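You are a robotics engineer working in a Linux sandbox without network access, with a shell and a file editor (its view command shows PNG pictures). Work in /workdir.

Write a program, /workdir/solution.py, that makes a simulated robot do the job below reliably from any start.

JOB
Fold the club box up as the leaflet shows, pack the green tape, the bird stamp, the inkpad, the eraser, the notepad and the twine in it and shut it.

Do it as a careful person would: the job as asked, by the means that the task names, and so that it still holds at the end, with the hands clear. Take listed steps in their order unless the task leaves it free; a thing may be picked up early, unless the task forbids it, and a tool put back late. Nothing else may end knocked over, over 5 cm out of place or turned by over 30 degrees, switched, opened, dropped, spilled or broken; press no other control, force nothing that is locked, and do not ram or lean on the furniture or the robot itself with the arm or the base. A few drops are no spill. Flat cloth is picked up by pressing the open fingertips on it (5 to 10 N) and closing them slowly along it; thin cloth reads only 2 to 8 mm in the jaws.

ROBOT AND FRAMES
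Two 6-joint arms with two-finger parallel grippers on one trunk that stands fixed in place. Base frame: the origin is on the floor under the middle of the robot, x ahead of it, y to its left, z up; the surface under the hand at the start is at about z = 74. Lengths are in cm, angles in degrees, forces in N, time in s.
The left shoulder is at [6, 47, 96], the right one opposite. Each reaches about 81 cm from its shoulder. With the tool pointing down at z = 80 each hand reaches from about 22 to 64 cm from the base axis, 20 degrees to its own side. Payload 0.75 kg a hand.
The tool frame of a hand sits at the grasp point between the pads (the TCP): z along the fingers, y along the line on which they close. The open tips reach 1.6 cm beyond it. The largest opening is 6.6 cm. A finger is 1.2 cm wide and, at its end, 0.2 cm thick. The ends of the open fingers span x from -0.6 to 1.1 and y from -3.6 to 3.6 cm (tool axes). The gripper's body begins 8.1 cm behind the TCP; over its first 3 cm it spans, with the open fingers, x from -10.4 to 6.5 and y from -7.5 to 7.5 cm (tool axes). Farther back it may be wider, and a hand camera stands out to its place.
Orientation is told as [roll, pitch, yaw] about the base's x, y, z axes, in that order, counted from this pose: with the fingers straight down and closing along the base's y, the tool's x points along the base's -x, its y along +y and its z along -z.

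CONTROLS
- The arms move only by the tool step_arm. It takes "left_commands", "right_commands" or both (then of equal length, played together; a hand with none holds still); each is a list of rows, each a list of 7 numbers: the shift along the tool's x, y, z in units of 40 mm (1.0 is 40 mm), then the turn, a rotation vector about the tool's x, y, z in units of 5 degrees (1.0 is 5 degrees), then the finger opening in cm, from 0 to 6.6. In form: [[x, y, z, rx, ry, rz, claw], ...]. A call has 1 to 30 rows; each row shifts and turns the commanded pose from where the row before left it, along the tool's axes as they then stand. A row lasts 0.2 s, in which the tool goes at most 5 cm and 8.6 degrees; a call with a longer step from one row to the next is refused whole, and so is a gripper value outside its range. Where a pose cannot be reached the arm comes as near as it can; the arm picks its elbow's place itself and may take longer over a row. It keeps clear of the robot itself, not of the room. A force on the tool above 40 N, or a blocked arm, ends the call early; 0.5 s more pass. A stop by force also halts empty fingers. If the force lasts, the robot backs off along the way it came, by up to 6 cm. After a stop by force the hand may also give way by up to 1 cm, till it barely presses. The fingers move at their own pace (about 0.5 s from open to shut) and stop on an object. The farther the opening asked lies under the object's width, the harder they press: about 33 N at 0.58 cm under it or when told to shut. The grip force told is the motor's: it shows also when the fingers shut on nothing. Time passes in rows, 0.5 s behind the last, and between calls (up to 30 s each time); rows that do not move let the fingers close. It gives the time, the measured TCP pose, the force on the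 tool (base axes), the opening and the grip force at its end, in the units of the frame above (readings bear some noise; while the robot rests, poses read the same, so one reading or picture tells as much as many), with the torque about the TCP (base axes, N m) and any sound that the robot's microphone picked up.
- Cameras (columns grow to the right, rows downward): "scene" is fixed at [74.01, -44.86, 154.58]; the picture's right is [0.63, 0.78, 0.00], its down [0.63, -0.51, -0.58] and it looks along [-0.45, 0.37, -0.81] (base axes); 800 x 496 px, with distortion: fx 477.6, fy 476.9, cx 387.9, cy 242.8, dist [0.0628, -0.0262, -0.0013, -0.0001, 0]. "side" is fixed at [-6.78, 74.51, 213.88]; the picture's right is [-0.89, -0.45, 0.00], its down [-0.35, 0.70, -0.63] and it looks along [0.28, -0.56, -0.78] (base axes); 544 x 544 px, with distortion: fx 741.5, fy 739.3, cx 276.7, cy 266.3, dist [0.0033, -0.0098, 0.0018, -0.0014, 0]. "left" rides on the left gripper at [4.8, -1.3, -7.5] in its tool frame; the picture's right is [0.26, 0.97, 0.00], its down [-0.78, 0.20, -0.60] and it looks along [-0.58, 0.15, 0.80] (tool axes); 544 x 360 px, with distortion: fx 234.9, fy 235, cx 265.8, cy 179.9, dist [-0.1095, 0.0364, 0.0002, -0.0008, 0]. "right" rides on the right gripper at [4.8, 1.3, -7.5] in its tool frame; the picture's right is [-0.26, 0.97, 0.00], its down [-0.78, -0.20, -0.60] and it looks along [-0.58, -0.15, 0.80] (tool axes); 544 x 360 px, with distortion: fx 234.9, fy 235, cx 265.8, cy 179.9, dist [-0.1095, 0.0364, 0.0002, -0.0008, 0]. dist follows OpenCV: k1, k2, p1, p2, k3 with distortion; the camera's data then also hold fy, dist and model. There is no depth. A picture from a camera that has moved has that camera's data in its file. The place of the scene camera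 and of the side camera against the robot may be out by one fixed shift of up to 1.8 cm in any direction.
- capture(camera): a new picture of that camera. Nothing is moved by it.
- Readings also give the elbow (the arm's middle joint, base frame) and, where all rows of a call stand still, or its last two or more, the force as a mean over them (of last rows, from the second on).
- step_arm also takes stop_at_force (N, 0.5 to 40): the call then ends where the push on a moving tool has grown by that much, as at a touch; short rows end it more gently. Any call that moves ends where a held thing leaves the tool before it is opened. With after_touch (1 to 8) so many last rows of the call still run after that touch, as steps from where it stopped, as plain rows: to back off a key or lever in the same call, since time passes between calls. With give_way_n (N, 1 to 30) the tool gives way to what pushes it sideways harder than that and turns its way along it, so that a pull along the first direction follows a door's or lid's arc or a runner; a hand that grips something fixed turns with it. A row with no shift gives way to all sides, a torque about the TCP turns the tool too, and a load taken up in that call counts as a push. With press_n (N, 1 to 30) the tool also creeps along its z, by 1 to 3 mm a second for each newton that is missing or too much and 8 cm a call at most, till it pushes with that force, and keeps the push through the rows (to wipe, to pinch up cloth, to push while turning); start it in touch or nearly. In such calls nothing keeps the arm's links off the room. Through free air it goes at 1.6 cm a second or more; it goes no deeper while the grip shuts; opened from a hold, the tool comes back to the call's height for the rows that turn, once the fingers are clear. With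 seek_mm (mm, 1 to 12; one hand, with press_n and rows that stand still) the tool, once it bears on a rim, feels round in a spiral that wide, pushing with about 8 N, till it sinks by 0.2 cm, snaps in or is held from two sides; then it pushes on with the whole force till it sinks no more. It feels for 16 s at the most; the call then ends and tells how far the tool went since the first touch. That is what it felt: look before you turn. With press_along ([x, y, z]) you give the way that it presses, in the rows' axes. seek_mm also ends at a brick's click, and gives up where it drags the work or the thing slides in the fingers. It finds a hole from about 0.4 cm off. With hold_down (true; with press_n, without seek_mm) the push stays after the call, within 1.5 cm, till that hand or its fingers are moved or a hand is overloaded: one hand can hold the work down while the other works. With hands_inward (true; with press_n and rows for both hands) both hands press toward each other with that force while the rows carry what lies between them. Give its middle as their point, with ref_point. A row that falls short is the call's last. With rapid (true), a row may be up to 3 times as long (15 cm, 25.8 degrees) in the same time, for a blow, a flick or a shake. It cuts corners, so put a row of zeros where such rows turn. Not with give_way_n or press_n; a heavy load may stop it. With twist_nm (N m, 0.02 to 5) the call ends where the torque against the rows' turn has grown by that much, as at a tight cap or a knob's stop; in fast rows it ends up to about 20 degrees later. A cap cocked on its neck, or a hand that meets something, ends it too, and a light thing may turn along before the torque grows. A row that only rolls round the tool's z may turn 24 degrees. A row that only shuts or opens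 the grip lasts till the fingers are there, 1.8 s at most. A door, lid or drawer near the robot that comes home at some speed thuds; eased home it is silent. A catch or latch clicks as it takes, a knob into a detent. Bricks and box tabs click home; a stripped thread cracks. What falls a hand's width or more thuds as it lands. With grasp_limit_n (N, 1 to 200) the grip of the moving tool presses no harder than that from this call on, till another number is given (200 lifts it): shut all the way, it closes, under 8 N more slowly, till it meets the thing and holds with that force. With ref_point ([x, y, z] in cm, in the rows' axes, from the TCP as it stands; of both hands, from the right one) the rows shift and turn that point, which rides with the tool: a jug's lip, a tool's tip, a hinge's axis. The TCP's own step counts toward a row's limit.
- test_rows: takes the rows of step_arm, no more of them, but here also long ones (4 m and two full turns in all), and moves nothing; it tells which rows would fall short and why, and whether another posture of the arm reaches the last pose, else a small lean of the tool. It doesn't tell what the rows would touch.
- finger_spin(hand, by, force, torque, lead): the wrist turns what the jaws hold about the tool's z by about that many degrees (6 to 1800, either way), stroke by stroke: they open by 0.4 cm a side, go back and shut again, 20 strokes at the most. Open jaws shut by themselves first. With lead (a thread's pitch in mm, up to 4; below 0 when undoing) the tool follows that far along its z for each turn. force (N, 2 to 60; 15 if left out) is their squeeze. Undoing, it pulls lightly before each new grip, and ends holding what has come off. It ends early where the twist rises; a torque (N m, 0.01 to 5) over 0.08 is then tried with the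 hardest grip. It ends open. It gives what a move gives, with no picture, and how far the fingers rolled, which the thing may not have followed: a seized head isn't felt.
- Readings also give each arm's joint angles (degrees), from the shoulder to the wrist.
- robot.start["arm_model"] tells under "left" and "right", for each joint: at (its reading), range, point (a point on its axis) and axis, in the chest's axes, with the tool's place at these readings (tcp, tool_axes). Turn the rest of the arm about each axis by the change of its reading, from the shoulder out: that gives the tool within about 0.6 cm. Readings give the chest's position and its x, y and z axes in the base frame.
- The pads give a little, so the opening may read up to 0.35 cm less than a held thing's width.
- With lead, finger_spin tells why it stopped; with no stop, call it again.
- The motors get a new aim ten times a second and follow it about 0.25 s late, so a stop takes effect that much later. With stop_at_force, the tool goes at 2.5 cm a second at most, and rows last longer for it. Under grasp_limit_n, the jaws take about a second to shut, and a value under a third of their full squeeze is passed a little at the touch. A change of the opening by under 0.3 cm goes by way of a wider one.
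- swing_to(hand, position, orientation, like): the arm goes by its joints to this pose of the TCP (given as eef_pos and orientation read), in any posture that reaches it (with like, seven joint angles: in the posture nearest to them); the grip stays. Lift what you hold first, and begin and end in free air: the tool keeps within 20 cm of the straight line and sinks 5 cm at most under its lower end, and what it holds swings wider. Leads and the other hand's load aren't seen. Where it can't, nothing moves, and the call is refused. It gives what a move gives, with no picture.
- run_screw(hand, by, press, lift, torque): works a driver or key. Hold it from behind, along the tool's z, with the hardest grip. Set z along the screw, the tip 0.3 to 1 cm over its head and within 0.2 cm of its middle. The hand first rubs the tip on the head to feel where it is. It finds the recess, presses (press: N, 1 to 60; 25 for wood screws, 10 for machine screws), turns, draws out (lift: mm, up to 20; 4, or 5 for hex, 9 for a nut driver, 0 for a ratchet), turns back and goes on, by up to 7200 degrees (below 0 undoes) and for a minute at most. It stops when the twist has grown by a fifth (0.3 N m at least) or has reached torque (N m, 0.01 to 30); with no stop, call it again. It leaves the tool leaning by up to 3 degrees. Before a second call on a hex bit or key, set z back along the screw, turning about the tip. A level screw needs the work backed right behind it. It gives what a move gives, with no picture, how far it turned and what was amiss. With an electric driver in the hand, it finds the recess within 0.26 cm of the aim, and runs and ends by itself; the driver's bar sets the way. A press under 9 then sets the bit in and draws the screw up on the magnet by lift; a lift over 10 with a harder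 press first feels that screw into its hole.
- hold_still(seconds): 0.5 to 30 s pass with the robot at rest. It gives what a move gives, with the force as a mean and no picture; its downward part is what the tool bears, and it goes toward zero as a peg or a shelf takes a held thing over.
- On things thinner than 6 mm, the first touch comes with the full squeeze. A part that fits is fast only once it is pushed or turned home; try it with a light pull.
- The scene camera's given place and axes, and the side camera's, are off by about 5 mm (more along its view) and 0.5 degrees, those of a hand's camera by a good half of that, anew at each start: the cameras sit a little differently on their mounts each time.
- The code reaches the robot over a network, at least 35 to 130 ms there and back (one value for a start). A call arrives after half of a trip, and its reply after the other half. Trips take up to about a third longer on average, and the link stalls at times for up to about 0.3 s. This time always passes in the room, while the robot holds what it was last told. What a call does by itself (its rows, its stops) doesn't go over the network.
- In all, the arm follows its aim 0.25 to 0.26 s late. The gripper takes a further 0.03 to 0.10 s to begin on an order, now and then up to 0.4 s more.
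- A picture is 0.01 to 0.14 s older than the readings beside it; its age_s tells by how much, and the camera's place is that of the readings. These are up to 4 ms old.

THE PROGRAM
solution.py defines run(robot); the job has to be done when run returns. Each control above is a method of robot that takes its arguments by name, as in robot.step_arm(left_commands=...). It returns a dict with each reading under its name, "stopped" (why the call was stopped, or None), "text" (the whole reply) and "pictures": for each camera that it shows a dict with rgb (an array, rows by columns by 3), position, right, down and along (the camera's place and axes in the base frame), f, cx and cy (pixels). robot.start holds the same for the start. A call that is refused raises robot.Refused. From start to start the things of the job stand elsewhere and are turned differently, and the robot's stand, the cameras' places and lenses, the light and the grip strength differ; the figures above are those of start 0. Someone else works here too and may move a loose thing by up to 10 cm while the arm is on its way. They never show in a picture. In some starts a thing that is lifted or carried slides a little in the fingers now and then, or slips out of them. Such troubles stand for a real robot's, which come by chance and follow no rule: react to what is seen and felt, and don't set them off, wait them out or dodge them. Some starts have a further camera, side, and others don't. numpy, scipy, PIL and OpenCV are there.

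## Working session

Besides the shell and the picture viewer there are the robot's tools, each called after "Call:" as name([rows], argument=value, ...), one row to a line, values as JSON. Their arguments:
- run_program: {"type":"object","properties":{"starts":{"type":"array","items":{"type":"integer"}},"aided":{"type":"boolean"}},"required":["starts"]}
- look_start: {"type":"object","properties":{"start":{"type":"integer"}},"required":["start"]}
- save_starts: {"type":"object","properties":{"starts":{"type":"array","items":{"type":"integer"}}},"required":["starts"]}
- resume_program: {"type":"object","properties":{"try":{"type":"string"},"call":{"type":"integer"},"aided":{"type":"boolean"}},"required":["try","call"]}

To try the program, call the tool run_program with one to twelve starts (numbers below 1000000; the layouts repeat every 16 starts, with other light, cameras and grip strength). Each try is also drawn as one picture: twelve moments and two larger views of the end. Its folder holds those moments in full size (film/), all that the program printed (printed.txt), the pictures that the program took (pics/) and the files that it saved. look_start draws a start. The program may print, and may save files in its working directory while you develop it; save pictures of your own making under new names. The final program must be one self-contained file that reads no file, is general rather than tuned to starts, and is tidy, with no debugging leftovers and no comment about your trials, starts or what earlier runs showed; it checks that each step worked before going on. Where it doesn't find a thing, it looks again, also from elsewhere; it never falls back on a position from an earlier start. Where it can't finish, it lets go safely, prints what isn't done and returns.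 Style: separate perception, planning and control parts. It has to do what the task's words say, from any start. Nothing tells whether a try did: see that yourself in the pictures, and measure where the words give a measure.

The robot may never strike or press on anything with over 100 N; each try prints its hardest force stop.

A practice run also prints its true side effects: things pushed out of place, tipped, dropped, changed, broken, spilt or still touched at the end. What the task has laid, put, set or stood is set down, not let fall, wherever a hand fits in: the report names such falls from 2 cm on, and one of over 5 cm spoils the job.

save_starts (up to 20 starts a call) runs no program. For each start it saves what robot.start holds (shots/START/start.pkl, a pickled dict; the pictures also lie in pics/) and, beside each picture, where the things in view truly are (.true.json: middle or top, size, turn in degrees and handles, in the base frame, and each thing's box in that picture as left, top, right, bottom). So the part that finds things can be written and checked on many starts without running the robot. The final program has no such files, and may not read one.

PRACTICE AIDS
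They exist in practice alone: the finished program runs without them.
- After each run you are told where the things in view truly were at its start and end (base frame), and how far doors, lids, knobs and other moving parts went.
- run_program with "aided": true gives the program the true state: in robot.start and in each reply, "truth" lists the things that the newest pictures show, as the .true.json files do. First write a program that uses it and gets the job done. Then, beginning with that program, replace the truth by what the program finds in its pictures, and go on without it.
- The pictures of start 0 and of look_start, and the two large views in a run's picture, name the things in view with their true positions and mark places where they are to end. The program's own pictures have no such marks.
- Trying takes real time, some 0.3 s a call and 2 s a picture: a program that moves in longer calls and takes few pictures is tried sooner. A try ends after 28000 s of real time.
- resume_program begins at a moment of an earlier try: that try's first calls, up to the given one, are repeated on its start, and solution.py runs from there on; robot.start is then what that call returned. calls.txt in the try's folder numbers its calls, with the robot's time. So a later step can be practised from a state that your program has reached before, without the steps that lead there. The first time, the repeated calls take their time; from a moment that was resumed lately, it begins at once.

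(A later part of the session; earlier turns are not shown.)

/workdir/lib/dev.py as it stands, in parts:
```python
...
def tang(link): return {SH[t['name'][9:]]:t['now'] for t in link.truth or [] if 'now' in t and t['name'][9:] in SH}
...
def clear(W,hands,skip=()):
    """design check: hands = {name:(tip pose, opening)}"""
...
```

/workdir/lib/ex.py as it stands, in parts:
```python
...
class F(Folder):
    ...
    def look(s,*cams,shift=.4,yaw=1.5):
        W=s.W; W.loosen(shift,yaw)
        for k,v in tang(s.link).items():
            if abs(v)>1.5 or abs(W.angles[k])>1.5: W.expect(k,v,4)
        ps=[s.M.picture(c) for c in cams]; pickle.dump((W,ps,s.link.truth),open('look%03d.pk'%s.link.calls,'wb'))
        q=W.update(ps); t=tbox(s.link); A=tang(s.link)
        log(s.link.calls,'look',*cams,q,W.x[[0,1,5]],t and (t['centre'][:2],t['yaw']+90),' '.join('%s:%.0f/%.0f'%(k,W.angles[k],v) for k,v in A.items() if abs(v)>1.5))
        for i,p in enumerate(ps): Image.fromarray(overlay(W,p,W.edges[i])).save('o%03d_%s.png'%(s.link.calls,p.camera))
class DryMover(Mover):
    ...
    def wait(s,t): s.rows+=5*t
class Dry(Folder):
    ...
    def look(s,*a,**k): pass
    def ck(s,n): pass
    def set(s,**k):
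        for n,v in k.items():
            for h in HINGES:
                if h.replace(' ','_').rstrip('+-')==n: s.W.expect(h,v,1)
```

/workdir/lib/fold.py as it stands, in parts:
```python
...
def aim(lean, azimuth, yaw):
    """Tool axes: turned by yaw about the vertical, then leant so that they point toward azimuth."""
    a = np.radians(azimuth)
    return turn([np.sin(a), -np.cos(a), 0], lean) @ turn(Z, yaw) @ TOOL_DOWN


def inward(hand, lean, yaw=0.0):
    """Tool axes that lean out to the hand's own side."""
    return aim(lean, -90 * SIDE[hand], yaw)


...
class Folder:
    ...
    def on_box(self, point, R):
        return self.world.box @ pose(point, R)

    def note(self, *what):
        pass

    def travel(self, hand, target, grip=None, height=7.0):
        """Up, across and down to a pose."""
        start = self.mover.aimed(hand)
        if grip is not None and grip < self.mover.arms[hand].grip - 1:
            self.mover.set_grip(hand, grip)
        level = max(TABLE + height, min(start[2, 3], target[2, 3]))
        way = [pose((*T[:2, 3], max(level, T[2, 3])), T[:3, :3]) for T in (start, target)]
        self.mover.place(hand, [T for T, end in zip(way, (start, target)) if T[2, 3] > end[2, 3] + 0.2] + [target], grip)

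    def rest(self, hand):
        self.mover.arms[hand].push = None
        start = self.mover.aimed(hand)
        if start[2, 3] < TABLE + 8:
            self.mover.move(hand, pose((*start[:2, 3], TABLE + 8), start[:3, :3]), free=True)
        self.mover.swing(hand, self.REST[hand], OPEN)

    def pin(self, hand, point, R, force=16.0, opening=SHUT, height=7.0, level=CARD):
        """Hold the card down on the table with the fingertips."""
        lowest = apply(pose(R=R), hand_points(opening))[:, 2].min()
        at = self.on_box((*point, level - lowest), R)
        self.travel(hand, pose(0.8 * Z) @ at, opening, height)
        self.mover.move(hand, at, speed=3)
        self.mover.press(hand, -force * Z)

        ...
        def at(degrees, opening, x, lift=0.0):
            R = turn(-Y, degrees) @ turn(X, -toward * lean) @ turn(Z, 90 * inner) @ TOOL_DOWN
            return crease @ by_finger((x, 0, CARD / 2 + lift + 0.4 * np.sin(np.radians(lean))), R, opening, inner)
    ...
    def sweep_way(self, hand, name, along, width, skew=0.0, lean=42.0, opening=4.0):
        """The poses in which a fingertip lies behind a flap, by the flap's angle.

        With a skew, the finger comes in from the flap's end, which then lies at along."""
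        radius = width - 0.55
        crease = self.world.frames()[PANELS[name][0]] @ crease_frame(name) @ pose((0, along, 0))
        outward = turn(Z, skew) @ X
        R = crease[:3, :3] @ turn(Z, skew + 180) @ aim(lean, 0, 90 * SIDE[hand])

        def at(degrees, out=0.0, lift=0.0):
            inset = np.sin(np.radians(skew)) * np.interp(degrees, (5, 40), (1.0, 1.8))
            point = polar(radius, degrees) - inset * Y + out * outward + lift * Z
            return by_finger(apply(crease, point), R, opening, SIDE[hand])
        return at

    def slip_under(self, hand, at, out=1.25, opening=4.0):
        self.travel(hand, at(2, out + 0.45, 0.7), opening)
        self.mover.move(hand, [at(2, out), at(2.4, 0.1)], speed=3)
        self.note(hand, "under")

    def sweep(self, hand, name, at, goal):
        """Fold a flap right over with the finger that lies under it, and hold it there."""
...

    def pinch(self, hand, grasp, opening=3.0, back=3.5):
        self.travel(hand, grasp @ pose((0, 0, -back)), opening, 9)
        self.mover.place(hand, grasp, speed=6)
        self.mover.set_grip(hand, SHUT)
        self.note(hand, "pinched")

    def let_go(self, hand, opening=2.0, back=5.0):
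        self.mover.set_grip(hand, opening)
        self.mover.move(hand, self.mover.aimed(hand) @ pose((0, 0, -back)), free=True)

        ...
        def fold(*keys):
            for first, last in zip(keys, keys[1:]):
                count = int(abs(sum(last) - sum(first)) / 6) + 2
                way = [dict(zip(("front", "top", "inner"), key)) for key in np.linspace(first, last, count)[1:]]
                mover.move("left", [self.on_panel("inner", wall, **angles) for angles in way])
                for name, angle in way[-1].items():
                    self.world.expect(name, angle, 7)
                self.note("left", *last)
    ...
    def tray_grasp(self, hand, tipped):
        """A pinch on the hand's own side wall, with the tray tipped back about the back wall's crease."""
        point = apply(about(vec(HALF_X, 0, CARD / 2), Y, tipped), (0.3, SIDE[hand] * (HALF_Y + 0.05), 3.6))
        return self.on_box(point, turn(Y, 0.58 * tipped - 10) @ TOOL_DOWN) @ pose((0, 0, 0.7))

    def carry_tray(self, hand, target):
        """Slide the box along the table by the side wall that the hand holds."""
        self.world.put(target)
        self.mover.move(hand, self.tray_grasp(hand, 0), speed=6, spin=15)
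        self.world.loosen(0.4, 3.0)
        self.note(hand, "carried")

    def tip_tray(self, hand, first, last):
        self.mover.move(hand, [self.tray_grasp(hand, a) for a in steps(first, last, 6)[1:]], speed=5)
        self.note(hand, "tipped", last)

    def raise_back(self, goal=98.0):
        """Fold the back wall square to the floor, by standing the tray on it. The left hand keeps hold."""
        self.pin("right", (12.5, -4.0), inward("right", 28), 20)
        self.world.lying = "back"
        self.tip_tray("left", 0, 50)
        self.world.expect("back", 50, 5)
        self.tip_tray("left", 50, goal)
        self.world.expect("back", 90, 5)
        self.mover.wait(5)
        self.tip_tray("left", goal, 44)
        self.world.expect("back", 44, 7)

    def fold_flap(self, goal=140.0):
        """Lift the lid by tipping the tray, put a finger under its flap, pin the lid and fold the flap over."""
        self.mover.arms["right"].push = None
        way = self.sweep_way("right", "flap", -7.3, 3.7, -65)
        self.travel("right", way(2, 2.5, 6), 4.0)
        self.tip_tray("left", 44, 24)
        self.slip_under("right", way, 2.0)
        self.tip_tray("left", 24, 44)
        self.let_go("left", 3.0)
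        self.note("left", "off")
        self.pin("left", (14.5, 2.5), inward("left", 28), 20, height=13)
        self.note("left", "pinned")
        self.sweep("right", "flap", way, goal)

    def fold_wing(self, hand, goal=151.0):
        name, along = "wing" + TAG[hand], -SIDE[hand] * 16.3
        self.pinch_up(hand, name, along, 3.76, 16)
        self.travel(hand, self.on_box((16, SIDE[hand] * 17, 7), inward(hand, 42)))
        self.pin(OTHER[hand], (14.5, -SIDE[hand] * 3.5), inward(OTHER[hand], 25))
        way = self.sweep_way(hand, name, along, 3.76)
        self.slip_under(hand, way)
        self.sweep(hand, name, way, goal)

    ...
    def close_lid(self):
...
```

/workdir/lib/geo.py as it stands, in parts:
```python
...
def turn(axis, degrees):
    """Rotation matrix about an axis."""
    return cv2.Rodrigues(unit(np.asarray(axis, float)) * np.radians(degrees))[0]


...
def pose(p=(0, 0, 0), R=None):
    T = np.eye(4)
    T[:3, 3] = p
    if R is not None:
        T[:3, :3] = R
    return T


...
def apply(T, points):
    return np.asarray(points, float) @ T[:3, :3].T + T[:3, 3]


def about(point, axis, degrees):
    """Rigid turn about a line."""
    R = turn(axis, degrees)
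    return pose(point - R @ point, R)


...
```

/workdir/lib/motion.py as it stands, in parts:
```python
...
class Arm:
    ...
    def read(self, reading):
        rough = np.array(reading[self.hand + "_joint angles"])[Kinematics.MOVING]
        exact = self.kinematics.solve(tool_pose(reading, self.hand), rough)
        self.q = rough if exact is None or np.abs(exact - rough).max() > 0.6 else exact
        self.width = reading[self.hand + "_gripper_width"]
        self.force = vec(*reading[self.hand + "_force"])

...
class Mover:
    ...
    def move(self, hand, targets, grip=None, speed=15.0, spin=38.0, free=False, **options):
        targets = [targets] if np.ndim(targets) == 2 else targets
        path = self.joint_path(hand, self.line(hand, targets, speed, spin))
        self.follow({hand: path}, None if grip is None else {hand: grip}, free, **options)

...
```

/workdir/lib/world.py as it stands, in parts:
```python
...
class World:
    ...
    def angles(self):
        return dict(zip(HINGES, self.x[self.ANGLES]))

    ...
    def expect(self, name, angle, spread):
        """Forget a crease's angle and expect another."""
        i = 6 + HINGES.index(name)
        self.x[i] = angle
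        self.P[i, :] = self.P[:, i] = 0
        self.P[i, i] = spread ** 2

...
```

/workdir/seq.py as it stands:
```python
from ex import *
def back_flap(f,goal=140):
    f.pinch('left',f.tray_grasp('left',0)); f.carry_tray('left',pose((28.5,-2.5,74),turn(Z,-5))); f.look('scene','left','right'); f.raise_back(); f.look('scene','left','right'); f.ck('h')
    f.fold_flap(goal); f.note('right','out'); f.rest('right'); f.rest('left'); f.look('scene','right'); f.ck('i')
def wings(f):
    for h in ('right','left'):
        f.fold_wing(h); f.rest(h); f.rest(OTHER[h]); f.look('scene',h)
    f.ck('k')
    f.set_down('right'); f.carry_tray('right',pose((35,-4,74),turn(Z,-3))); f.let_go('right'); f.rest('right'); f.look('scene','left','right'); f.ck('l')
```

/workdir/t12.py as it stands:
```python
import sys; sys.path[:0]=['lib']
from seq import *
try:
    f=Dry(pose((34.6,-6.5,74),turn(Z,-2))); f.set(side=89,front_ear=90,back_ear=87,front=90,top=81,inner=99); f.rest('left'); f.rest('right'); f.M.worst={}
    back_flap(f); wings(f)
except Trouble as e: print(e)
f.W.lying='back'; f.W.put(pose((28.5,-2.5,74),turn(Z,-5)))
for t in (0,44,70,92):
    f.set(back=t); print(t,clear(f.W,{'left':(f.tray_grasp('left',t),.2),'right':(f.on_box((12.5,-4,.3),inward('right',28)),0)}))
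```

```bash
cd /workdir && cat > t14.py <<'E'
import sys; sys.path[:0]=['lib']
from seq import *
import itertools
f=Dry(pose((28.5,-3.5,74),turn(Z,-5))); f.set(side=89,front_ear=90,back_ear=87,front=90,top=81,inner=99); f.W.lying='back'
f.set(back=92,lid=5); f.W.lying='lid'
for x,y,lean,az,yaw in ((12.5,4,28,-90,0),(15,4,35,-110,0),(15,4,35,-110,-20),(14.5,4,38,-110,-20),(15,4,38,-105,-15),(15,4,40,-100,-90),(14,4.5,42,-105,-105)):
    print(x,y,lean,az,yaw,clear(f.W,{'right':(f.tray_grasp('right',97),.2),'left':(f.on_box((x,y,.3),aim(lean,az,yaw)),0)},('lid',)))
E
python t14.py
```

```text
12.5 4 28 -90 0 r reach 57 plat 19.6 low 4.07 body 4.1 side-:0.0 | l reach 53 plat 18.6 low 0.17 body 5.3 floor:0.0 front:0.0 top:0.2 inner:0.0 side+:0.0 front ear+:0.0 | hands 3.6
15 4 35 -110 0 r reach 57 plat 19.6 low 4.07 body 4.1 side-:0.0 | l reach 57 plat 23.2 low 0.06 body 3.5 front:0.0 top:0.1 inner:0.0 side+:0.0 front ear+:0.1 | hands 4.4
15 4 35 -110 -20 r reach 57 plat 19.6 low 4.07 body 4.1 side-:0.0 | l reach 57 plat 22.6 low 0.14 body 3.9 front:0.3 top:0.2 inner:0.2 side+:0.0 front ear+:0.2 | hands 4.1
14.5 4 38 -110 -20 r reach 57 plat 19.6 low 4.07 body 4.1 side-:0.0 | l reach 57 plat 22.3 low 0.13 body 3.2 front:0.7 top:0.5 inner:0.5 side+:0.0 front ear+:0.6 | hands 4.7
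15 4 38 -105 -15 r reach 57 plat 19.6 low 4.07 body 4.1 side-:0.0 | l reach 56 plat 22.3 low 0.13 body 3.2 front:0.5 top:0.3 inner:0.3 side+:0.0 front ear+:0.4 | hands 4.9
15 4 40 -100 -90 r reach 57 plat 19.6 low 4.07 body 4.1 side-:0.0 | l reach 54 plat 20.9 low -0.04 body 3.1 front:0.0 top:0.0 inner:0.1 side+:0.0 front ear+:0.0 | hands 4.1
14 4.5 42 -105 -105 r reach 57 plat 19.6 low 4.07 body 4.1 side-:0.0 | l reach 54 plat 20.2 low -0.02 body 3.0 side+:0.2 | hands 4.7
```

```bash
cd /workdir && python - <<'E'
s=open('t14.py').read()
s=s[:s.index('for x,y,lean')]+'''for x,y,lean,az,yaw in ((17,4,33,-102,-10),(17,4.5,32,-100,-25),(16.5,4.5,32,-102,-30),(17.5,4,30,-100,-20),(17.5,4,30,-100,0)):
    print(x,y,lean,az,yaw,clear(f.W,{'right':(f.tray_grasp('right',97),.2),'left':(f.on_box((x,y,.3),aim(lean,az,yaw)),0)},('lid',)))
'''
open('t14.py','w').write(s)
E
python t14.py
```

```text
17 4 33 -102 -10 r reach 57 plat 19.6 low 4.07 body 4.1 side-:0.0 | l reach 57 plat 23.9 low 0.14 body 4.2 front:0.5 top:0.3 inner:0.4 side+:0.6 front ear+:0.6 | hands 4.1
17 4.5 32 -100 -25 r reach 57 plat 19.6 low 4.07 body 4.1 side-:0.0 | l reach 57 plat 23.5 low 0.09 body 4.2 side+:0.0 | hands 4.3
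16.5 4.5 32 -102 -30 r reach 57 plat 19.6 low 4.07 body 4.1 side-:0.0 | l reach 57 plat 23.2 low 0.08 body 4.2 front:0.4 top:0.3 inner:0.8 side+:0.3 front ear+:0.6 | hands 4.3
17.5 4 30 -100 -20 r reach 57 plat 19.6 low 4.07 body 4.1 side-:0.0 | l reach 58 plat 23.9 low 0.12 body 4.7 front:0.5 top:0.3 inner:0.4 side+:0.5 front ear+:0.6 | hands 3.4
17.5 4 30 -100 0 r reach 57 plat 19.6 low 4.07 body 4.1 side-:0.0 | l reach 58 plat 24.5 low 0.12 body 4.7  | hands 3.9
```

```bash
cd /workdir && python - <<'E'
s=open('lib/fold.py').read()
a=s.index('    def raise_back('); b=s.index('    def fold_wing(')
s=s[:a]+'''    def raise_back(self, goal=98.0):
        """Fold the back wall square to the floor, by standing the tray on it. The right hand keeps hold."""
        self.pin("left", (18.2, 3.0), aim(33, -94, 0), 22)
        self.world.lying = "back"
        self.tip_tray("right", 0, 50)
        self.world.expect("back", 50, 5)
        self.tip_tray("right", 50, goal)
        self.world.expect("back", 90, 5)
        self.mover.wait(5)
        self.tip_tray("right", goal, 44)
        self.world.expect("back", 44, 7)

    def fold_flap(self, goal=140.0):
        """Lift the lid by tipping the tray, put a finger under its flap, pin the lid and fold the flap over."""
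        self.mover.arms["left"].push = None
        self.pinch("left", self.tray_grasp("left", 44), height=13)
        self.let_go("right", 3.0)
        way = self.sweep_way("right", "flap", -7.3, 3.7, -65)
        self.travel("right", way(2, 2.5, 6), 4.0)
        self.tip_tray("left", 44, 24)
        self.slip_under("right", way, 2.0)
        self.tip_tray("left", 24, 44)
        self.let_go("left", 3.0)
        self.note("left", "off")
        self.pin("left", (14.5, 2.5), inward("left", 28), 20, height=13)
        self.note("left", "pinned")
        self.sweep("right", "flap", way, goal)

'''+s[b:]
s=s.replace("def pinch(self, hand, grasp, opening=3.0, back=3.5):","def pinch(self, hand, grasp, opening=3.0, back=3.5, height=9.0):").replace("self.travel(hand, grasp @ pose((0, 0, -back)), opening, 9)","self.travel(hand, grasp @ pose((0, 0, -back)), opening, height)")
s=s.replace('''        level = max(TABLE + height, min(start[2, 3], target[2, 3]))''','''        level = max(TABLE + height, min(start[2, 3], target[2, 3]))''')
s=s.replace('''    def slip_under(self, hand, at, out=1.25, opening=4.0):
        self.travel(hand, at(2, out + 0.45, 0.7), opening)''','''    def slip_under(self, hand, at, out=1.25, opening=4.0):
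        self.travel(hand, at(2, out + 0.45, 0.7), opening, 6)''')
open('lib/fold.py','w').write(s)
s=open('seq.py').read().replace("f.pinch('left',f.tray_grasp('left',0)); f.carry_tray('left',pose((28.5,-2.5,74)","f.pinch('right',f.tray_grasp('right',0)); f.carry_tray('right',pose((28.5,-3.5,74)")
open('seq.py','w').write(s)
s=open('t12.py').read(); open('t12.py','w').write(s[:s.index("f.W.lying='back'")])
E
python t12.py
cat > solution.py <<'E'
import sys; sys.path[:0]=['/workdir/lib','/workdir']
from seq import *
@guard
def run(robot):
    f=F(robot,'033_start5/g')
    back_flap(f)
    if tang(f.link).get('flap',0)<40: return
    wings(f)
    f.close_lid(); f.rest('left'); f.rest('right'); f.M.wait(5); f.look('scene','left','right')
E
```

```text
  10 r pinched | side- 0.0
  12 r carried | plat 3.8 side- 0.0
  20 r tipped 50 | reach 3.1 lid 0.0 side- 0.0
  23 r tipped 98.0 | reach 3.4 hands 3.6 side- 0.0
  30 r tipped 44 | reach 4.5 hands 3.7 floor 0.0 front 0.0 top 0.0 inner 0.0 side- 0.0 front ear- 0.0
  35 l pinched | reach 2.5 hands 3.4 side+ 0.0
  41 l tipped 24 | reach 5.2 hands 3.4 front 0.1 top 0.0 inner 0.0 side+ 0.0 front ear+ 0.0
  44 r under | reach 4.9 flap 0.0
  45 l tipped 44 | top 0.4 inner 0.4 side+ 0.0
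  47 l off | reach 4.8
  52 l pinned | reach 4.3 lid 0.0
  56 r over 147.6 | reach 4.9 hands 4.8 flap 0.3
  62 r held 147.6 | hands 4.8
  64 r out | hands 4.8
  75 r pressed | reach 5.2 lid 0.0 wing- 0.3
  77 r squeezed | lid 0.0 wing- 0.1
  81 r lifted | lid 0.0 wing- 0.1
  94 r under | reach 5.2 lid 0.0 wing- 0.0
  98 r over 153.7 | hands 5.7 wing- 0.3
 104 r held 153.7 | hands 5.7
 118 l pressed | reach 5.2 hands 5.9 lid 0.0 wing+ 0.3
 119 l squeezed | lid 0.0 wing+ 0.1
 123 l lifted | reach 1.9 lid 0.0 wing+ 0.1
 136 l under | reach 2.0 lid 0.0 wing+ 0.0
 140 l over 153.7 | hands 5.7 wing+ 0.3
 146 l held 153.7 | hands 5.7
 161 r pinched | hands 5.9 side- 0.0
 163 r tipped -4 | plat 3.1 floor 0.0 front 0.0 top 0.0 inner 0.0 side- 0.0 front ear- 0.0
 165 r carried | front 0.0 top 0.0 inner 0.0 side- 0.0 front ear- 0.0
```

Call:
resume_program(try="033_start5", call=293, aided=true)

```text
start 5: the program ran to its end; ended at 578 s after 61 calls; force stops 0; side effects: none; picture: runs/036_start5/film.png
truly, at the start (base frame, cm): club box middle [34.8, -8.9, 74.1], turned -97.0 degrees; green tape middle [51.4, 9.8, 74.9], turned 176.0 degrees; club box inside top [34.9, -8.9, 74.3], turned -97.0 degrees; bird stamp middle [48.2, -32.4, 75.0], turned -174.0 degrees; inkpad middle [33.7, -33.4, 74.9], turned -136.0 degrees; eraser middle [32.4, 21.2, 74.8], turned -60.0 degrees; notepad middle [61.3, 8.1, 74.8], turned -108.0 degrees; twine middle [30.8, -27.5, 75.0], turned -108.0 degrees; club box left side middle [36.1, 2.4, 74.1], turned to 0.0 degrees (shut 90.0, open 0.0); club box left front ear middle [28.0, 3.4, 74.1], turned to -0.0 degrees (shut 90.0, open 0.0); club box right back ear middle [41.2, -21.2, 74.1], turned to 0.0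 degrees (shut 90.0, open 0.0); club box left back ear middle [43.9, 1.5, 74.1], turned to 0.0 degrees (shut 90.0, open 0.0); club box right lid wing middle [49.0, -21.0, 74.1], turned to 0.0 degrees (shut 90.0, open 0.0); club box right side middle [33.4, -20.3, 74.1], turned to 0.0 degrees (shut 90.0, open 0.0); club box front wall middle [26.9, -8.0, 74.1], turned to -0.0 degrees (shut 90.0, open 0.0); club box wall top middle [24.3, -7.7, 74.1], turned to -0.0 degrees (shut 90.0, open 0.0)
truly, at the end (base frame, cm): club box middle [29.1, -3.7, 78.2], turned -95.0 degrees; green tape middle [51.4, 9.8, 74.9], turned 176.0 degrees; club box inside top [29.3, -3.7, 78.2], turned -95.0 degrees; bird stamp middle [48.2, -32.4, 75.0], turned -174.0 degrees; inkpad middle [33.7, -33.4, 74.9], turned -136.0 degrees; eraser middle [32.4, 21.2, 74.8], turned -60.0 degrees; notepad middle [61.3, 8.1, 74.8], turned -108.0 degrees; twine middle [30.8, -27.5, 75.0], turned -108.0 degrees; club box left side middle [31.5, 5.3, 79.8], turned to 89.8 degrees (shut 90.0, open 0.0); purple bead middle [34.9, 31.3, 76.1], turned -90.0 degrees; gold spacer middle [39.9, 31.3, 75.7], turned -90.0 degrees; end ball middle [34.9, 36.0, 76.0], turned -90.0 degrees; club box right side middle [30.0, -13.0, 79.8], turned to 88.7 degrees (shut 90.0, open 0.0); dotted bead middle [44.9, 31.3, 76.2], turned -90.0 degrees; club box left back ear middle [35.1, 2.5, 75.8], turned to 86.3 degrees (shut 90.0, open 0.0); bead board middle [39.9, 36.0, 74.9], turned -90.0 degrees
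truly, parts that move: club box left side turns from 90 (shut) to 0 (open) degrees: 0 at the start, 0 to 89.9 on the way, 89.8 at the end; club box left front ear turns from 90 (shut) to 0 (open) degrees: -0 at the start, -0 to -0 on the way, -0 at the end; club box right back ear turns from 90 (shut) to 0 (open) degrees: 0 at the start, 0 to 101.9 on the way, 86.7 at the end; club box left back ear turns from 90 (shut) to 0 (open) degrees: 0 at the start, 0 to 86.6 on the way, 86.3 at the end; club box right lid wing turns from 90 (shut) to 0 (open) degrees: 0 at the start, 0 to 1.3 on the way, 1.2 at the end; club box right side turns from 90 (shut) to 0 (open) degrees: 0 at the start, 0 to 91.4 on the way, 88.7 at the end; club box front wall turns from 90 (shut) to 0 (open) degrees: -0 at the start, -0 to 89.4 on the way, 89.4 at the end; club box wall top turns from 90 (shut) to 0 (open) degrees: -0 at the start, -0 to 81.4 on the way, 81.3 at the end
```

```bash
cd /workdir && cat runs/036*/log.txt
```

```text
301 pinched r [ 0.49 -9.17  2.93] F [2 4 0] w 0.2 33.4 | [34.6, -6.8, 74.2] -2.0  side-=89 back ear-=87 top=81 inner=98 front=89 back ear+=86
302 carried r [ 0.52 -9.22  2.91] F [3 3 0] w 0.17 32.8 | [28.5, -3.7, 74.2] -5.0  
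305 look scene left right 0.9 [28.47 -3.74 -4.95] ([28.4, -3.7], -5.0) side-:92/89 back ear-:87/87 top:84/81 inner:98/98 front:89/89 back ear+:86/86
312 tipped 50 r [ 3.31 -8.99  5.64] F [-16 -10   5] w 0.2 32.6 | [29.6, -3.9, 77.7] -5.0 36 side-=91 lid=2
313 tipped 98.0 r [ 9.06 -9.01  4.96] F [-15 -13  13] w 0.2 33.0 | [34.4, -4.4, 79.9] -5.0 93 back ear-=92
315 tipped 44 r [ 4.84 -9.18  5.79] F [11  9 -3] w 0.2 32.8 | [30.5, -4.0, 78.5] -5.0 49 side-=89 lid=1 back ear-=87
318 look scene left right 0.71 [28.56 -3.79 -5.05] ([30.5, -4.0], -5.0) side-:88/89 back ear-:87/87 front ear-:90/90 top:82/81 inner:98/98
CK h 318
325 pinched l [4.09 9.27 5.84] F [ 0 -1  0] w 0.17 33.4 | [29.8, -3.9, 78.6] -4.0 49 side+=90 front ear-=90
331 tipped 24 l [2.43 9.11 5.37] F [ 8 -7  2] w 0.17 33.3 | [28.4, -3.9, 77.6] -4.0 37 back=46
335 under r [23.19 -5.31  1.43] F [-6 -3  2] w 3.98 0.1 | [28.1, -3.9, 77.6] -5.0 37 back=44
336 tipped 44 l [3.95 9.18 5.7 ] F [-8  8  2] w 0.17 33.2 | [29.5, -3.9, 78.4] -5.0 49 back=49
338 off l [ 5.44  9.05 10.34] F [-2  1 -5] w 2.98 0.0 | [29.4, -4.0, 78.3] -5.0 47 
344 pinned l [14.47  2.38  0.26] F [ 13 -14  17] w 0.0 25.9 | [29.3, -3.9, 78.3] -5.0 47 back=47
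345 over 150.35 r [17.58 -4.56  3.15] F [ 9  4 -4] w 3.98 0.0 | [29.3, -3.9, 78.3] -5.0 47 
347 held 149.38 r [17.49 -4.5   3.27] F [ 7  4 -4] w 3.98 0.0 | [29.3, -3.9, 78.3] -5.0 47 
348 out r [22.39 -6.35  6.13] F [ 0  1 -4] w 3.98 0.0 | [29.3, -3.9, 78.3] -5.0 47 
354 look scene right 0.75 [27.47 -3.68 -4.6 ] ([29.1, -3.7], -5.0) side+:90/90 side-:91/89 back ear+:86/86
CK i 354
```

```bash
cd /workdir && python - <<'E'
s=open('lib/fold.py').read()
a=s.index('    def fold_flap('); b=s.index('    def fold_wing(')
s=s[:a]+'''    def fold_flap(self, goal=140.0):
        """Lift the lid by tipping the tray, put a finger under its flap, pin the lid and fold the flap over."""
        grasp, box = self.tray_grasp("left", self.world.angles["back"]), self.world.box

        def lifted(degrees):
            return about(apply(box, (HALF_X, 0, 0)), box[:3, 1], -degrees) @ grasp
        way = self.sweep_way("right", "flap", -7.3, 3.7, -65)
        self.travel("right", way(2, 2.5, 6), 4.0)
        self.pinch("left", grasp, height=13)
        self.mover.move("left", [lifted(6), lifted(12)], speed=4, spin=15)
        self.note("left", "lifted")
        self.slip_under("right", way, 2.0)
        self.mover.move("left", [lifted(6), lifted(1)], speed=4, spin=15)
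        self.let_go("left", 3.0)
        self.note("left", "off")
        self.pin("left", (14.5, 2.5), inward("left", 28), 20, height=13)
        self.note("left", "pinned")
        self.sweep("right", "flap", way, goal)

'''+s[b:]
open('lib/fold.py','w').write(s)
s=open('seq.py').read().replace("f.raise_back(); f.look('scene','left','right'); f.ck('h')\n","f.raise_back(); after_back(f,goal)\ndef after_back(f,goal=140):\n    f.let_go('right',3.0); f.rest('right'); f.rest('left'); f.look('scene','left','right'); f.ck('h')\n")
open('seq.py','w').write(s)
E
cat > solution.py <<'E'
import sys; sys.path[:0]=['/workdir/lib','/workdir']
from seq import *
@guard
def run(robot):
    f=F(robot,'036_start5/h')
    after_back(f)
    if tang(f.link).get('flap',0)<40: return
    wings(f)
    f.close_lid(); f.rest('left'); f.rest('right'); f.M.wait(5); f.look('scene','left','right')
E
```

```text
(no output)
```

Call:
resume_program(try="036_start5", call=318, aided=true)

```text
start 5: the program ran to its end; ended at 585 s after 40 calls; force stops 0; side effects: none; picture: runs/037_start5/film.png
truly, at the start (base frame, cm): club box middle [34.8, -8.9, 74.1], turned -97.0 degrees; green tape middle [51.4, 9.8, 74.9], turned 176.0 degrees; club box inside top [34.9, -8.9, 74.3], turned -97.0 degrees; bird stamp middle [48.2, -32.4, 75.0], turned -174.0 degrees; inkpad middle [33.7, -33.4, 74.9], turned -136.0 degrees; eraser middle [32.4, 21.2, 74.8], turned -60.0 degrees; notepad middle [61.3, 8.1, 74.8], turned -108.0 degrees; twine middle [30.8, -27.5, 75.0], turned -108.0 degrees; club box left side middle [36.1, 2.4, 74.1], turned to 0.0 degrees (shut 90.0, open 0.0); club box left front ear middle [28.0, 3.4, 74.1], turned to -0.0 degrees (shut 90.0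, open 0.0); club box right back ear middle [41.2, -21.2, 74.1], turned to 0.0 degrees (shut 90.0, open 0.0); club box left back ear middle [43.9, 1.5, 74.1], turned to 0.0 degrees (shut 90.0, open 0.0); club box right lid wing middle [49.0, -21.0, 74.1], turned to 0.0 degrees (shut 90.0, open 0.0); club box right side middle [33.4, -20.3, 74.1], turned to 0.0 degrees (shut 90.0, open 0.0); club box front wall middle [26.9, -8.0, 74.1], turned to -0.0 degrees (shut 90.0, open 0.0); club box wall top middle [24.3, -7.7, 74.1], turned to -0.0 degrees (shut 90.0, open 0.0)
truly, at the end (base frame, cm): club box middle [29.8, -3.7, 78.2], turned -95.0 degrees; green tape middle [51.4, 9.8, 74.9], turned 176.0 degrees; club box inside top [30.0, -3.7, 78.2], turned -95.0 degrees; bird stamp middle [48.2, -32.4, 75.0], turned -174.0 degrees; inkpad middle [33.7, -33.4, 74.9], turned -136.0 degrees; eraser middle [32.4, 21.2, 74.8], turned -60.0 degrees; notepad middle [61.3, 8.1, 74.8], turned -108.0 degrees; twine middle [30.8, -27.5, 75.0], turned -108.0 degrees; club box left side middle [32.2, 5.3, 79.8], turned to 89.0 degrees (shut 90.0, open 0.0); purple bead middle [34.9, 31.3, 76.1], turned -90.0 degrees; gold spacer middle [39.9, 31.3, 75.7], turned -90.0 degrees; end ball middle [34.9, 36.0, 76.0], turned -90.0 degrees; club box right side middle [30.6, -13.0, 79.8], turned to 88.7 degrees (shut 90.0, open 0.0); dotted bead middle [44.9, 31.3, 76.2], turned -90.0 degrees; club box left back ear middle [35.8, 2.4, 75.9], turned to 85.7 degrees (shut 90.0, open 0.0); bead board middle [39.9, 36.0, 74.9], turned -90.0 degrees
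truly, parts that move: club box left side turns from 90 (shut) to 0 (open) degrees: 0 at the start, 0 to 89.1 on the way, 89 at the end; club box left front ear turns from 90 (shut) to 0 (open) degrees: -0 at the start, -0 to -0 on the way, -0 at the end; club box right back ear turns from 90 (shut) to 0 (open) degrees: 0 at the start, 0 to 101.9 on the way, 86.7 at the end; club box left back ear turns from 90 (shut) to 0 (open) degrees: 0 at the start, 0 to 85.9 on the way, 85.7 at the end; club box right lid wing turns from 90 (shut) to 0 (open) degrees: 0 at the start, 0 to 1.3 on the way, 1.2 at the end; club box right side turns from 90 (shut) to 0 (open) degrees: 0 at the start, 0 to 91.4 on the way, 88.7 at the end; club box front wall turns from 90 (shut) to 0 (open) degrees: -0 at the start, -0 to 89.4 on the way, 89.4 at the end; club box wall top turns from 90 (shut) to 0 (open) degrees: -0 at the start, -0 to 81.4 on the way, 81.4 at the end
```

```bash
cd /workdir && cat runs/037*/log.txt
```

```text
326 look scene left right 0.92 [28.57 -3.78 -5.09] ([30.2, -3.9], -5.0) side+:89/89 side-:90/89 back ear+:86/86
CK h 326
337 pinched l [4.18 9.2  5.59] F [ 8 -7  9] w 0.17 33.6 | [30.2, -4.0, 78.2] -5.0 47 side+=89 back ear+=86 inner=98 top=81 front=89 back=47
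338 lifted l [3.09 9.09 5.31] F [ 7 -9 -3] w 0.17 33.2 | [29.4, -4.0, 77.4] -5.0 35 back=44
340 under r [23.29 -5.48  1.44] F [-5 -3  3] w 3.98 0.1 | [29.4, -3.9, 77.4] -5.0 35 
343 off l [ 5.25  9.1  10.46] F [-3  2 -3] w 2.98 0.2 | [29.9, -3.9, 78.1] -5.0 44 
348 pinned l [14.61  2.62  0.24] F [ 6 -7 16] w 0.0 26.0 | [29.9, -3.8, 78.2] -5.0 46 flap=8 back ear-=87
349 over 150.82 r [17.43 -4.48  3.21] F [10  5 -4] w 3.98 0.0 | [29.9, -3.8, 78.2] -5.0 46 flap=0
351 held 149.72 r [17.4  -4.44  3.3 ] F [ 7  3 -4] w 3.98 0.0 | [29.9, -3.8, 78.2] -5.0 46 
352 out r [22.43 -6.01  6.43] F [ 7  4 -4] w 3.98 0.1 | [29.9, -3.8, 78.2] -5.0 46 
358 look scene right 0.79 [28.08 -3.64 -4.97] ([29.8, -3.7], -5.0) side+:89/89 side-:91/89 back ear+:86/86
CK i 358
```

```bash
cd /workdir && ls runs/037_start5/film && tail -22 runs/037_start5/calls.txt | cut -c1-150
```

```text
00_482s.png
01_482s.png
02_508s.png
03_508s.png
04_530s.png
05_530s.png
06_558s.png
07_558s.png
08_585s.png
09_585s.png
10_585s.png
11_585s.png
337 547.5 s step_arm
338 549.2 s step_arm
339 550.6 s step_arm
340 552.6 s step_arm
341 554.4 s step_arm
342 555.6 s step_arm
343 556.9 s step_arm
344 558.1 s step_arm
345 560.7 s step_arm
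346 561.8 s step_arm
347 563.0 s step_arm
348 564.0 s step_arm
349 568.1 s step_arm
350 568.9 s step_arm
351 574.5 s hold_still
352 577.1 s step_arm
353 578.0 s step_arm
354 580.6 s step_arm
355 582.2 s step_arm
356 584.8 s step_arm
357 585.0 s capture
358 585.1 s capture
```

View /workdir/runs/037_start5/film.png

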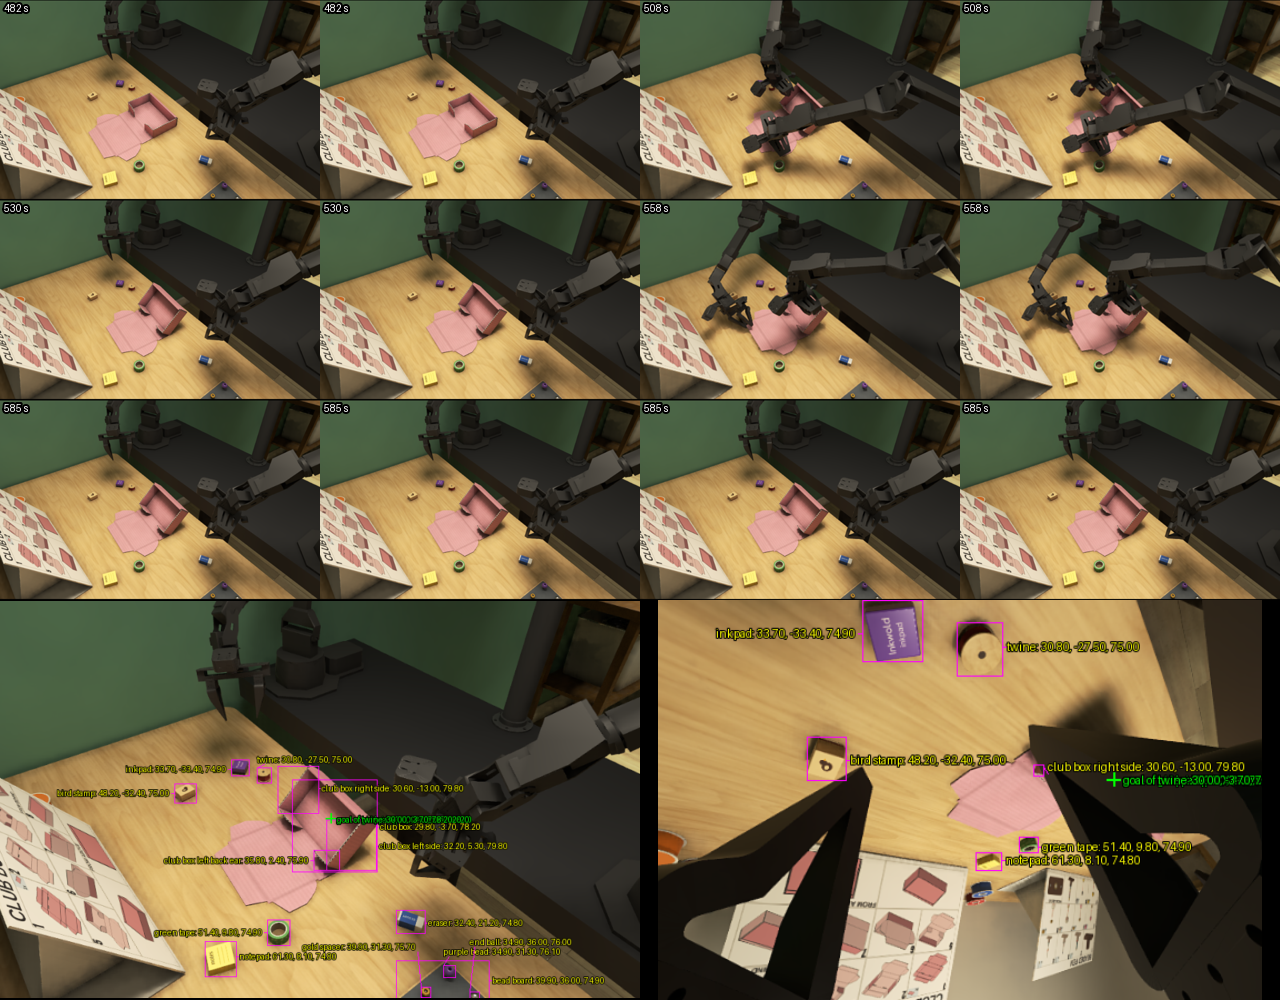

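```bash
cd /workdir && python - <<'E'
s=open('lib/fold.py').read()
s=s.replace("        radius = width - 0.55\n","")
s=s.replace('''            inset = np.sin(np.radians(skew)) * np.interp(degrees, (5, 40), (1.0, 1.8))
''','''            inset = np.sin(np.radians(skew)) * np.interp(degrees, (5, 40), (1.3, 2.2))
            radius = width - (np.interp(degrees, (30, 90), (1.4, 1.0)) if skew else np.interp(degrees, (3, 30), (0.55, 0.8)))
''')
s=s.replace('self.sweep_way("right", "flap", -7.3, 3.7, -65)','self.sweep_way("right", "flap", -7.5, 3.7, -70)').replace('way(2, 2.5, 6)','way(2, 3.0, 6)').replace('self.slip_under("right", way, 2.0)','self.slip_under("right", way, 2.4)')
open('lib/fold.py','w').write(s)
s=open('seq.py').read().replace("f.look('scene','left','right'); f.ck('h')\n","f.look('scene','left','right'); f.ck('h'); flap(f,goal)\ndef flap(f,goal=140):\n")
open('seq.py','w').write(s)
E
cat > solution.py <<'E'
import sys; sys.path[:0]=['/workdir/lib','/workdir']
from seq import *
@guard
def run(robot):
    f=F(robot,'037_start5/h')
    flap(f)
    if tang(f.link).get('flap',0)<40: return
    wings(f)
    f.close_lid(); f.rest('left'); f.rest('right'); f.M.wait(5); f.look('scene','left','right')
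E
```

```text
(no output)
```

Call:
resume_program(try="037_start5", call=326, aided=true)

```text
start 5: the program ran to its end; ended at 587 s after 36 calls; force stops 0; side effects: none; picture: runs/038_start5/film.png
truly, at the start (base frame, cm): club box middle [34.8, -8.9, 74.1], turned -97.0 degrees; green tape middle [51.4, 9.8, 74.9], turned 176.0 degrees; club box inside top [34.9, -8.9, 74.3], turned -97.0 degrees; bird stamp middle [48.2, -32.4, 75.0], turned -174.0 degrees; inkpad middle [33.7, -33.4, 74.9], turned -136.0 degrees; eraser middle [32.4, 21.2, 74.8], turned -60.0 degrees; notepad middle [61.3, 8.1, 74.8], turned -108.0 degrees; twine middle [30.8, -27.5, 75.0], turned -108.0 degrees; club box left side middle [36.1, 2.4, 74.1], turned to 0.0 degrees (shut 90.0, open 0.0); club box left front ear middle [28.0, 3.4, 74.1], turned to -0.0 degrees (shut 90.0, open 0.0); club box right back ear middle [41.2, -21.2, 74.1], turned to 0.0 degrees (shut 90.0, open 0.0); club box left back ear middle [43.9, 1.5, 74.1], turned to 0.0 degrees (shut 90.0, open 0.0); club box right lid wing middle [49.0, -21.0, 74.1], turned to 0.0 degrees (shut 90.0, open 0.0); club box right side middle [33.4, -20.3, 74.1], turned to 0.0 degrees (shut 90.0, open 0.0); club box front wall middle [26.9, -8.0, 74.1], turned to -0.0 degrees (shut 90.0, open 0.0); club box wall top middle [24.3, -7.7, 74.1], turned to -0.0 degrees (shut 90.0, open 0.0)
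truly, at the end (base frame, cm): club box middle [29.5, -3.4, 78.1], turned -96.0 degrees; green tape middle [51.4, 9.8, 74.9], turned 176.0 degrees; club box inside top [29.7, -3.4, 78.1], turned -96.0 degrees; bird stamp middle [48.2, -32.4, 75.0], turned -174.0 degrees; inkpad middle [33.7, -33.4, 74.9], turned -136.0 degrees; eraser middle [32.4, 21.2, 74.8], turned -60.0 degrees; notepad middle [61.3, 8.1, 74.8], turned -108.0 degrees; twine middle [30.8, -27.5, 75.0], turned -108.0 degrees; club box left side middle [32.0, 5.6, 79.7], turned to 89.0 degrees (shut 90.0, open 0.0); purple bead middle [34.9, 31.3, 76.1], turned -90.0 degrees; gold spacer middle [39.9, 31.3, 75.7], turned -90.0 degrees; end ball middle [34.9, 36.0, 76.0], turned -90.0 degrees; dotted bead middle [44.9, 31.3, 76.2], turned -90.0 degrees; club box right side middle [30.2, -12.7, 79.7], turned to 88.7 degrees (shut 90.0, open 0.0); pink bead middle [39.9, 36.0, 76.1], turned -90.0 degrees; club box left back ear middle [35.7, 2.7, 75.9], turned to 85.7 degrees (shut 90.0, open 0.0)
truly, parts that move: club box left side turns from 90 (shut) to 0 (open) degrees: 0 at the start, 0 to 89 on the way, 89 at the end; club box left front ear turns from 90 (shut) to 0 (open) degrees: -0 at the start, -0 to -0 on the way, -0 at the end; club box right back ear turns from 90 (shut) to 0 (open) degrees: 0 at the start, 0 to 86.8 on the way, 86.7 at the end; club box left back ear turns from 90 (shut) to 0 (open) degrees: 0 at the start, 0 to 85.9 on the way, 85.7 at the end; club box right lid wing turns from 90 (shut) to 0 (open) degrees: 0 at the start, 0 to 1.3 on the way, 1.2 at the end; club box right side turns from 90 (shut) to 0 (open) degrees: 0 at the start, 0 to 88.7 on the way, 88.7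 at the end; club box front wall turns from 90 (shut) to 0 (open) degrees: -0 at the start, -0 to 89.4 on the way, 89.4 at the end; club box wall top turns from 90 (shut) to 0 (open) degrees: -0 at the start, -0 to 81.4 on the way, 81.4 at the end
```

```bash
cd /workdir && cat runs/038*/log.txt
```

```text
338 pinched l [4.28 9.1  5.89] F [-3  3  0] w 0.17 32.9 | [30.2, -4.0, 78.3] -5.0 46 side+=89 back ear+=86 top=81 front=89 back=46
339 lifted l [3.15 9.14 5.35] F [ 8 -8  0] w 0.17 32.7 | [29.4, -4.0, 77.3] -5.0 34 back=45
343 under r [22.38 -5.1   1.47] F [-6 -5  4] w 3.98 0.0 | [29.3, -3.9, 77.4] -5.0 34 back=42
346 off l [ 5.39  9.29 10.43] F [-2  2 -4] w 2.98 0.0 | [29.9, -3.9, 78.0] -6.0 43 back=46
352 pinned l [14.36  2.67  0.26] F [10 -8 19] w 0.0 25.6 | [29.7, -3.7, 78.1] -5.0 44 flap=14 back=44 back ear-=87
353 over 127.81 r [18.81 -4.37  3.68] F [13  4 -1] w 3.98 0.0 | [29.6, -3.5, 78.1] -6.0 44 flap=116
355 held 139.58 r [18.46 -4.26  3.29] F [ 3 -1  6] w 3.98 0.0 | [29.6, -3.5, 78.1] -6.0 44 flap=129 side-=89
356 out r [21.99 -6.    5.71] F [ 0  0 -4] w 3.98 0.1 | [29.6, -3.5, 78.1] -6.0 44 flap=74
362 look scene right 0.95 [27.98 -3.37 -5.84] ([29.5, -3.4], -6.0) side+:89/89 side-:92/89 back ear+:86/86
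CK i 362
```

```bash
cd /workdir && cat > solution.py <<'E'
import sys; sys.path[:0]=['/workdir/lib','/workdir']
from seq import *
@guard
def run(robot):
    f=F(robot,'038_start5/i'); log(f.W.angles)
    wings(f); log(f.W.angles)
    f.close_lid(); f.rest('left'); f.rest('right'); f.M.wait(5); f.look('scene','left','right')
E
```

```text
(no output)
```

Call:
resume_program(try="038_start5", call=362, aided=true)

```text
start 5: the program ran to its end; ended at 798 s after 117 calls; force stops 0; side effects: none; picture: runs/039_start5/film.png
truly, at the start (base frame, cm): club box middle [34.8, -8.9, 74.1], turned -97.0 degrees; green tape middle [51.4, 9.8, 74.9], turned 176.0 degrees; club box inside top [34.9, -8.9, 74.3], turned -97.0 degrees; bird stamp middle [48.2, -32.4, 75.0], turned -174.0 degrees; inkpad middle [33.7, -33.4, 74.9], turned -136.0 degrees; eraser middle [32.4, 21.2, 74.8], turned -60.0 degrees; notepad middle [61.3, 8.1, 74.8], turned -108.0 degrees; twine middle [30.8, -27.5, 75.0], turned -108.0 degrees; club box left side middle [36.1, 2.4, 74.1], turned to 0.0 degrees (shut 90.0, open 0.0); club box left front ear middle [28.0, 3.4, 74.1], turned to -0.0 degrees (shut 90.0, open 0.0); club box right back ear middle [41.2, -21.2, 74.1], turned to 0.0 degrees (shut 90.0, open 0.0); club box left back ear middle [43.9, 1.5, 74.1], turned to 0.0 degrees (shut 90.0, open 0.0); club box right lid wing middle [49.0, -21.0, 74.1], turned to 0.0 degrees (shut 90.0, open 0.0); club box right side middle [33.4, -20.3, 74.1], turned to 0.0 degrees (shut 90.0, open 0.0); club box front wall middle [26.9, -8.0, 74.1], turned to -0.0 degrees (shut 90.0, open 0.0); club box wall top middle [24.3, -7.7, 74.1], turned to -0.0 degrees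 (shut 90.0, open 0.0)
truly, at the end (base frame, cm): club box middle [28.4, 0.6, 74.1], turned -146.0 degrees; green tape middle [51.4, 9.8, 74.9], turned 176.0 degrees; club box inside top [28.5, 0.5, 74.3], turned -146.0 degrees; bird stamp middle [48.2, -32.4, 75.0], turned -174.0 degrees; inkpad middle [33.7, -33.4, 74.9], turned -136.0 degrees; eraser middle [32.4, 21.2, 74.8], turned -60.0 degrees; notepad middle [61.3, 8.1, 74.8], turned -108.0 degrees; twine middle [30.8, -27.5, 75.0], turned -108.0 degrees; purple bead middle [34.9, 31.3, 76.1], turned -90.0 degrees; gold spacer middle [39.9, 31.3, 75.7], turned -90.0 degrees; club box wall top middle [25.4, 5.0, 78.7], turned to 81.6 degrees (shut 90.0, open 0.0); club box left side middle [36.0, 5.8, 76.4], turned to 88.8 degrees (shut 90.0, open 0.0); club box front wall middle [25.2, 5.3, 76.4], turned to 89.4 degrees (shut 90.0, open 0.0); end ball middle [34.9, 36.0, 76.0], turned -90.0 degrees; club box inner wall middle [25.6, 4.7, 76.5], turned to 97.4 degrees (shut 90.0, open 0.0); dotted bead middle [44.9, 31.3, 76.2], turned -90.0 degrees
truly, parts that move: club box left side turns from 90 (shut) to 0 (open) degrees: 0 at the start, 0 to 89 on the way, 88.8 at the end; club box left front ear turns from 90 (shut) to 0 (open) degrees: -0 at the start, -0 to 90.1 on the way, 89.6 at the end; club box right back ear turns from 90 (shut) to 0 (open) degrees: 0 at the start, 0 to 87.6 on the way, 87.3 at the end; club box left back ear turns from 90 (shut) to 0 (open) degrees: 0 at the start, 0 to 87 on the way, 86.7 at the end; club box right lid wing turns from 90 (shut) to 0 (open) degrees: 0 at the start, 0 to 154.6 on the way, 90.7 at the end; club box right side turns from 90 (shut) to 0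 (open) degrees: 0 at the start, 0 to 89 on the way, 89 at the end; club box front wall turns from 90 (shut) to 0 (open) degrees: -0 at the start, -0 to 90.5 on the way, 89.4 at the end; club box wall top turns from 90 (shut) to 0 (open) degrees: -0 at the start, -0 to 81.6 on the way, 81.6 at the end
```

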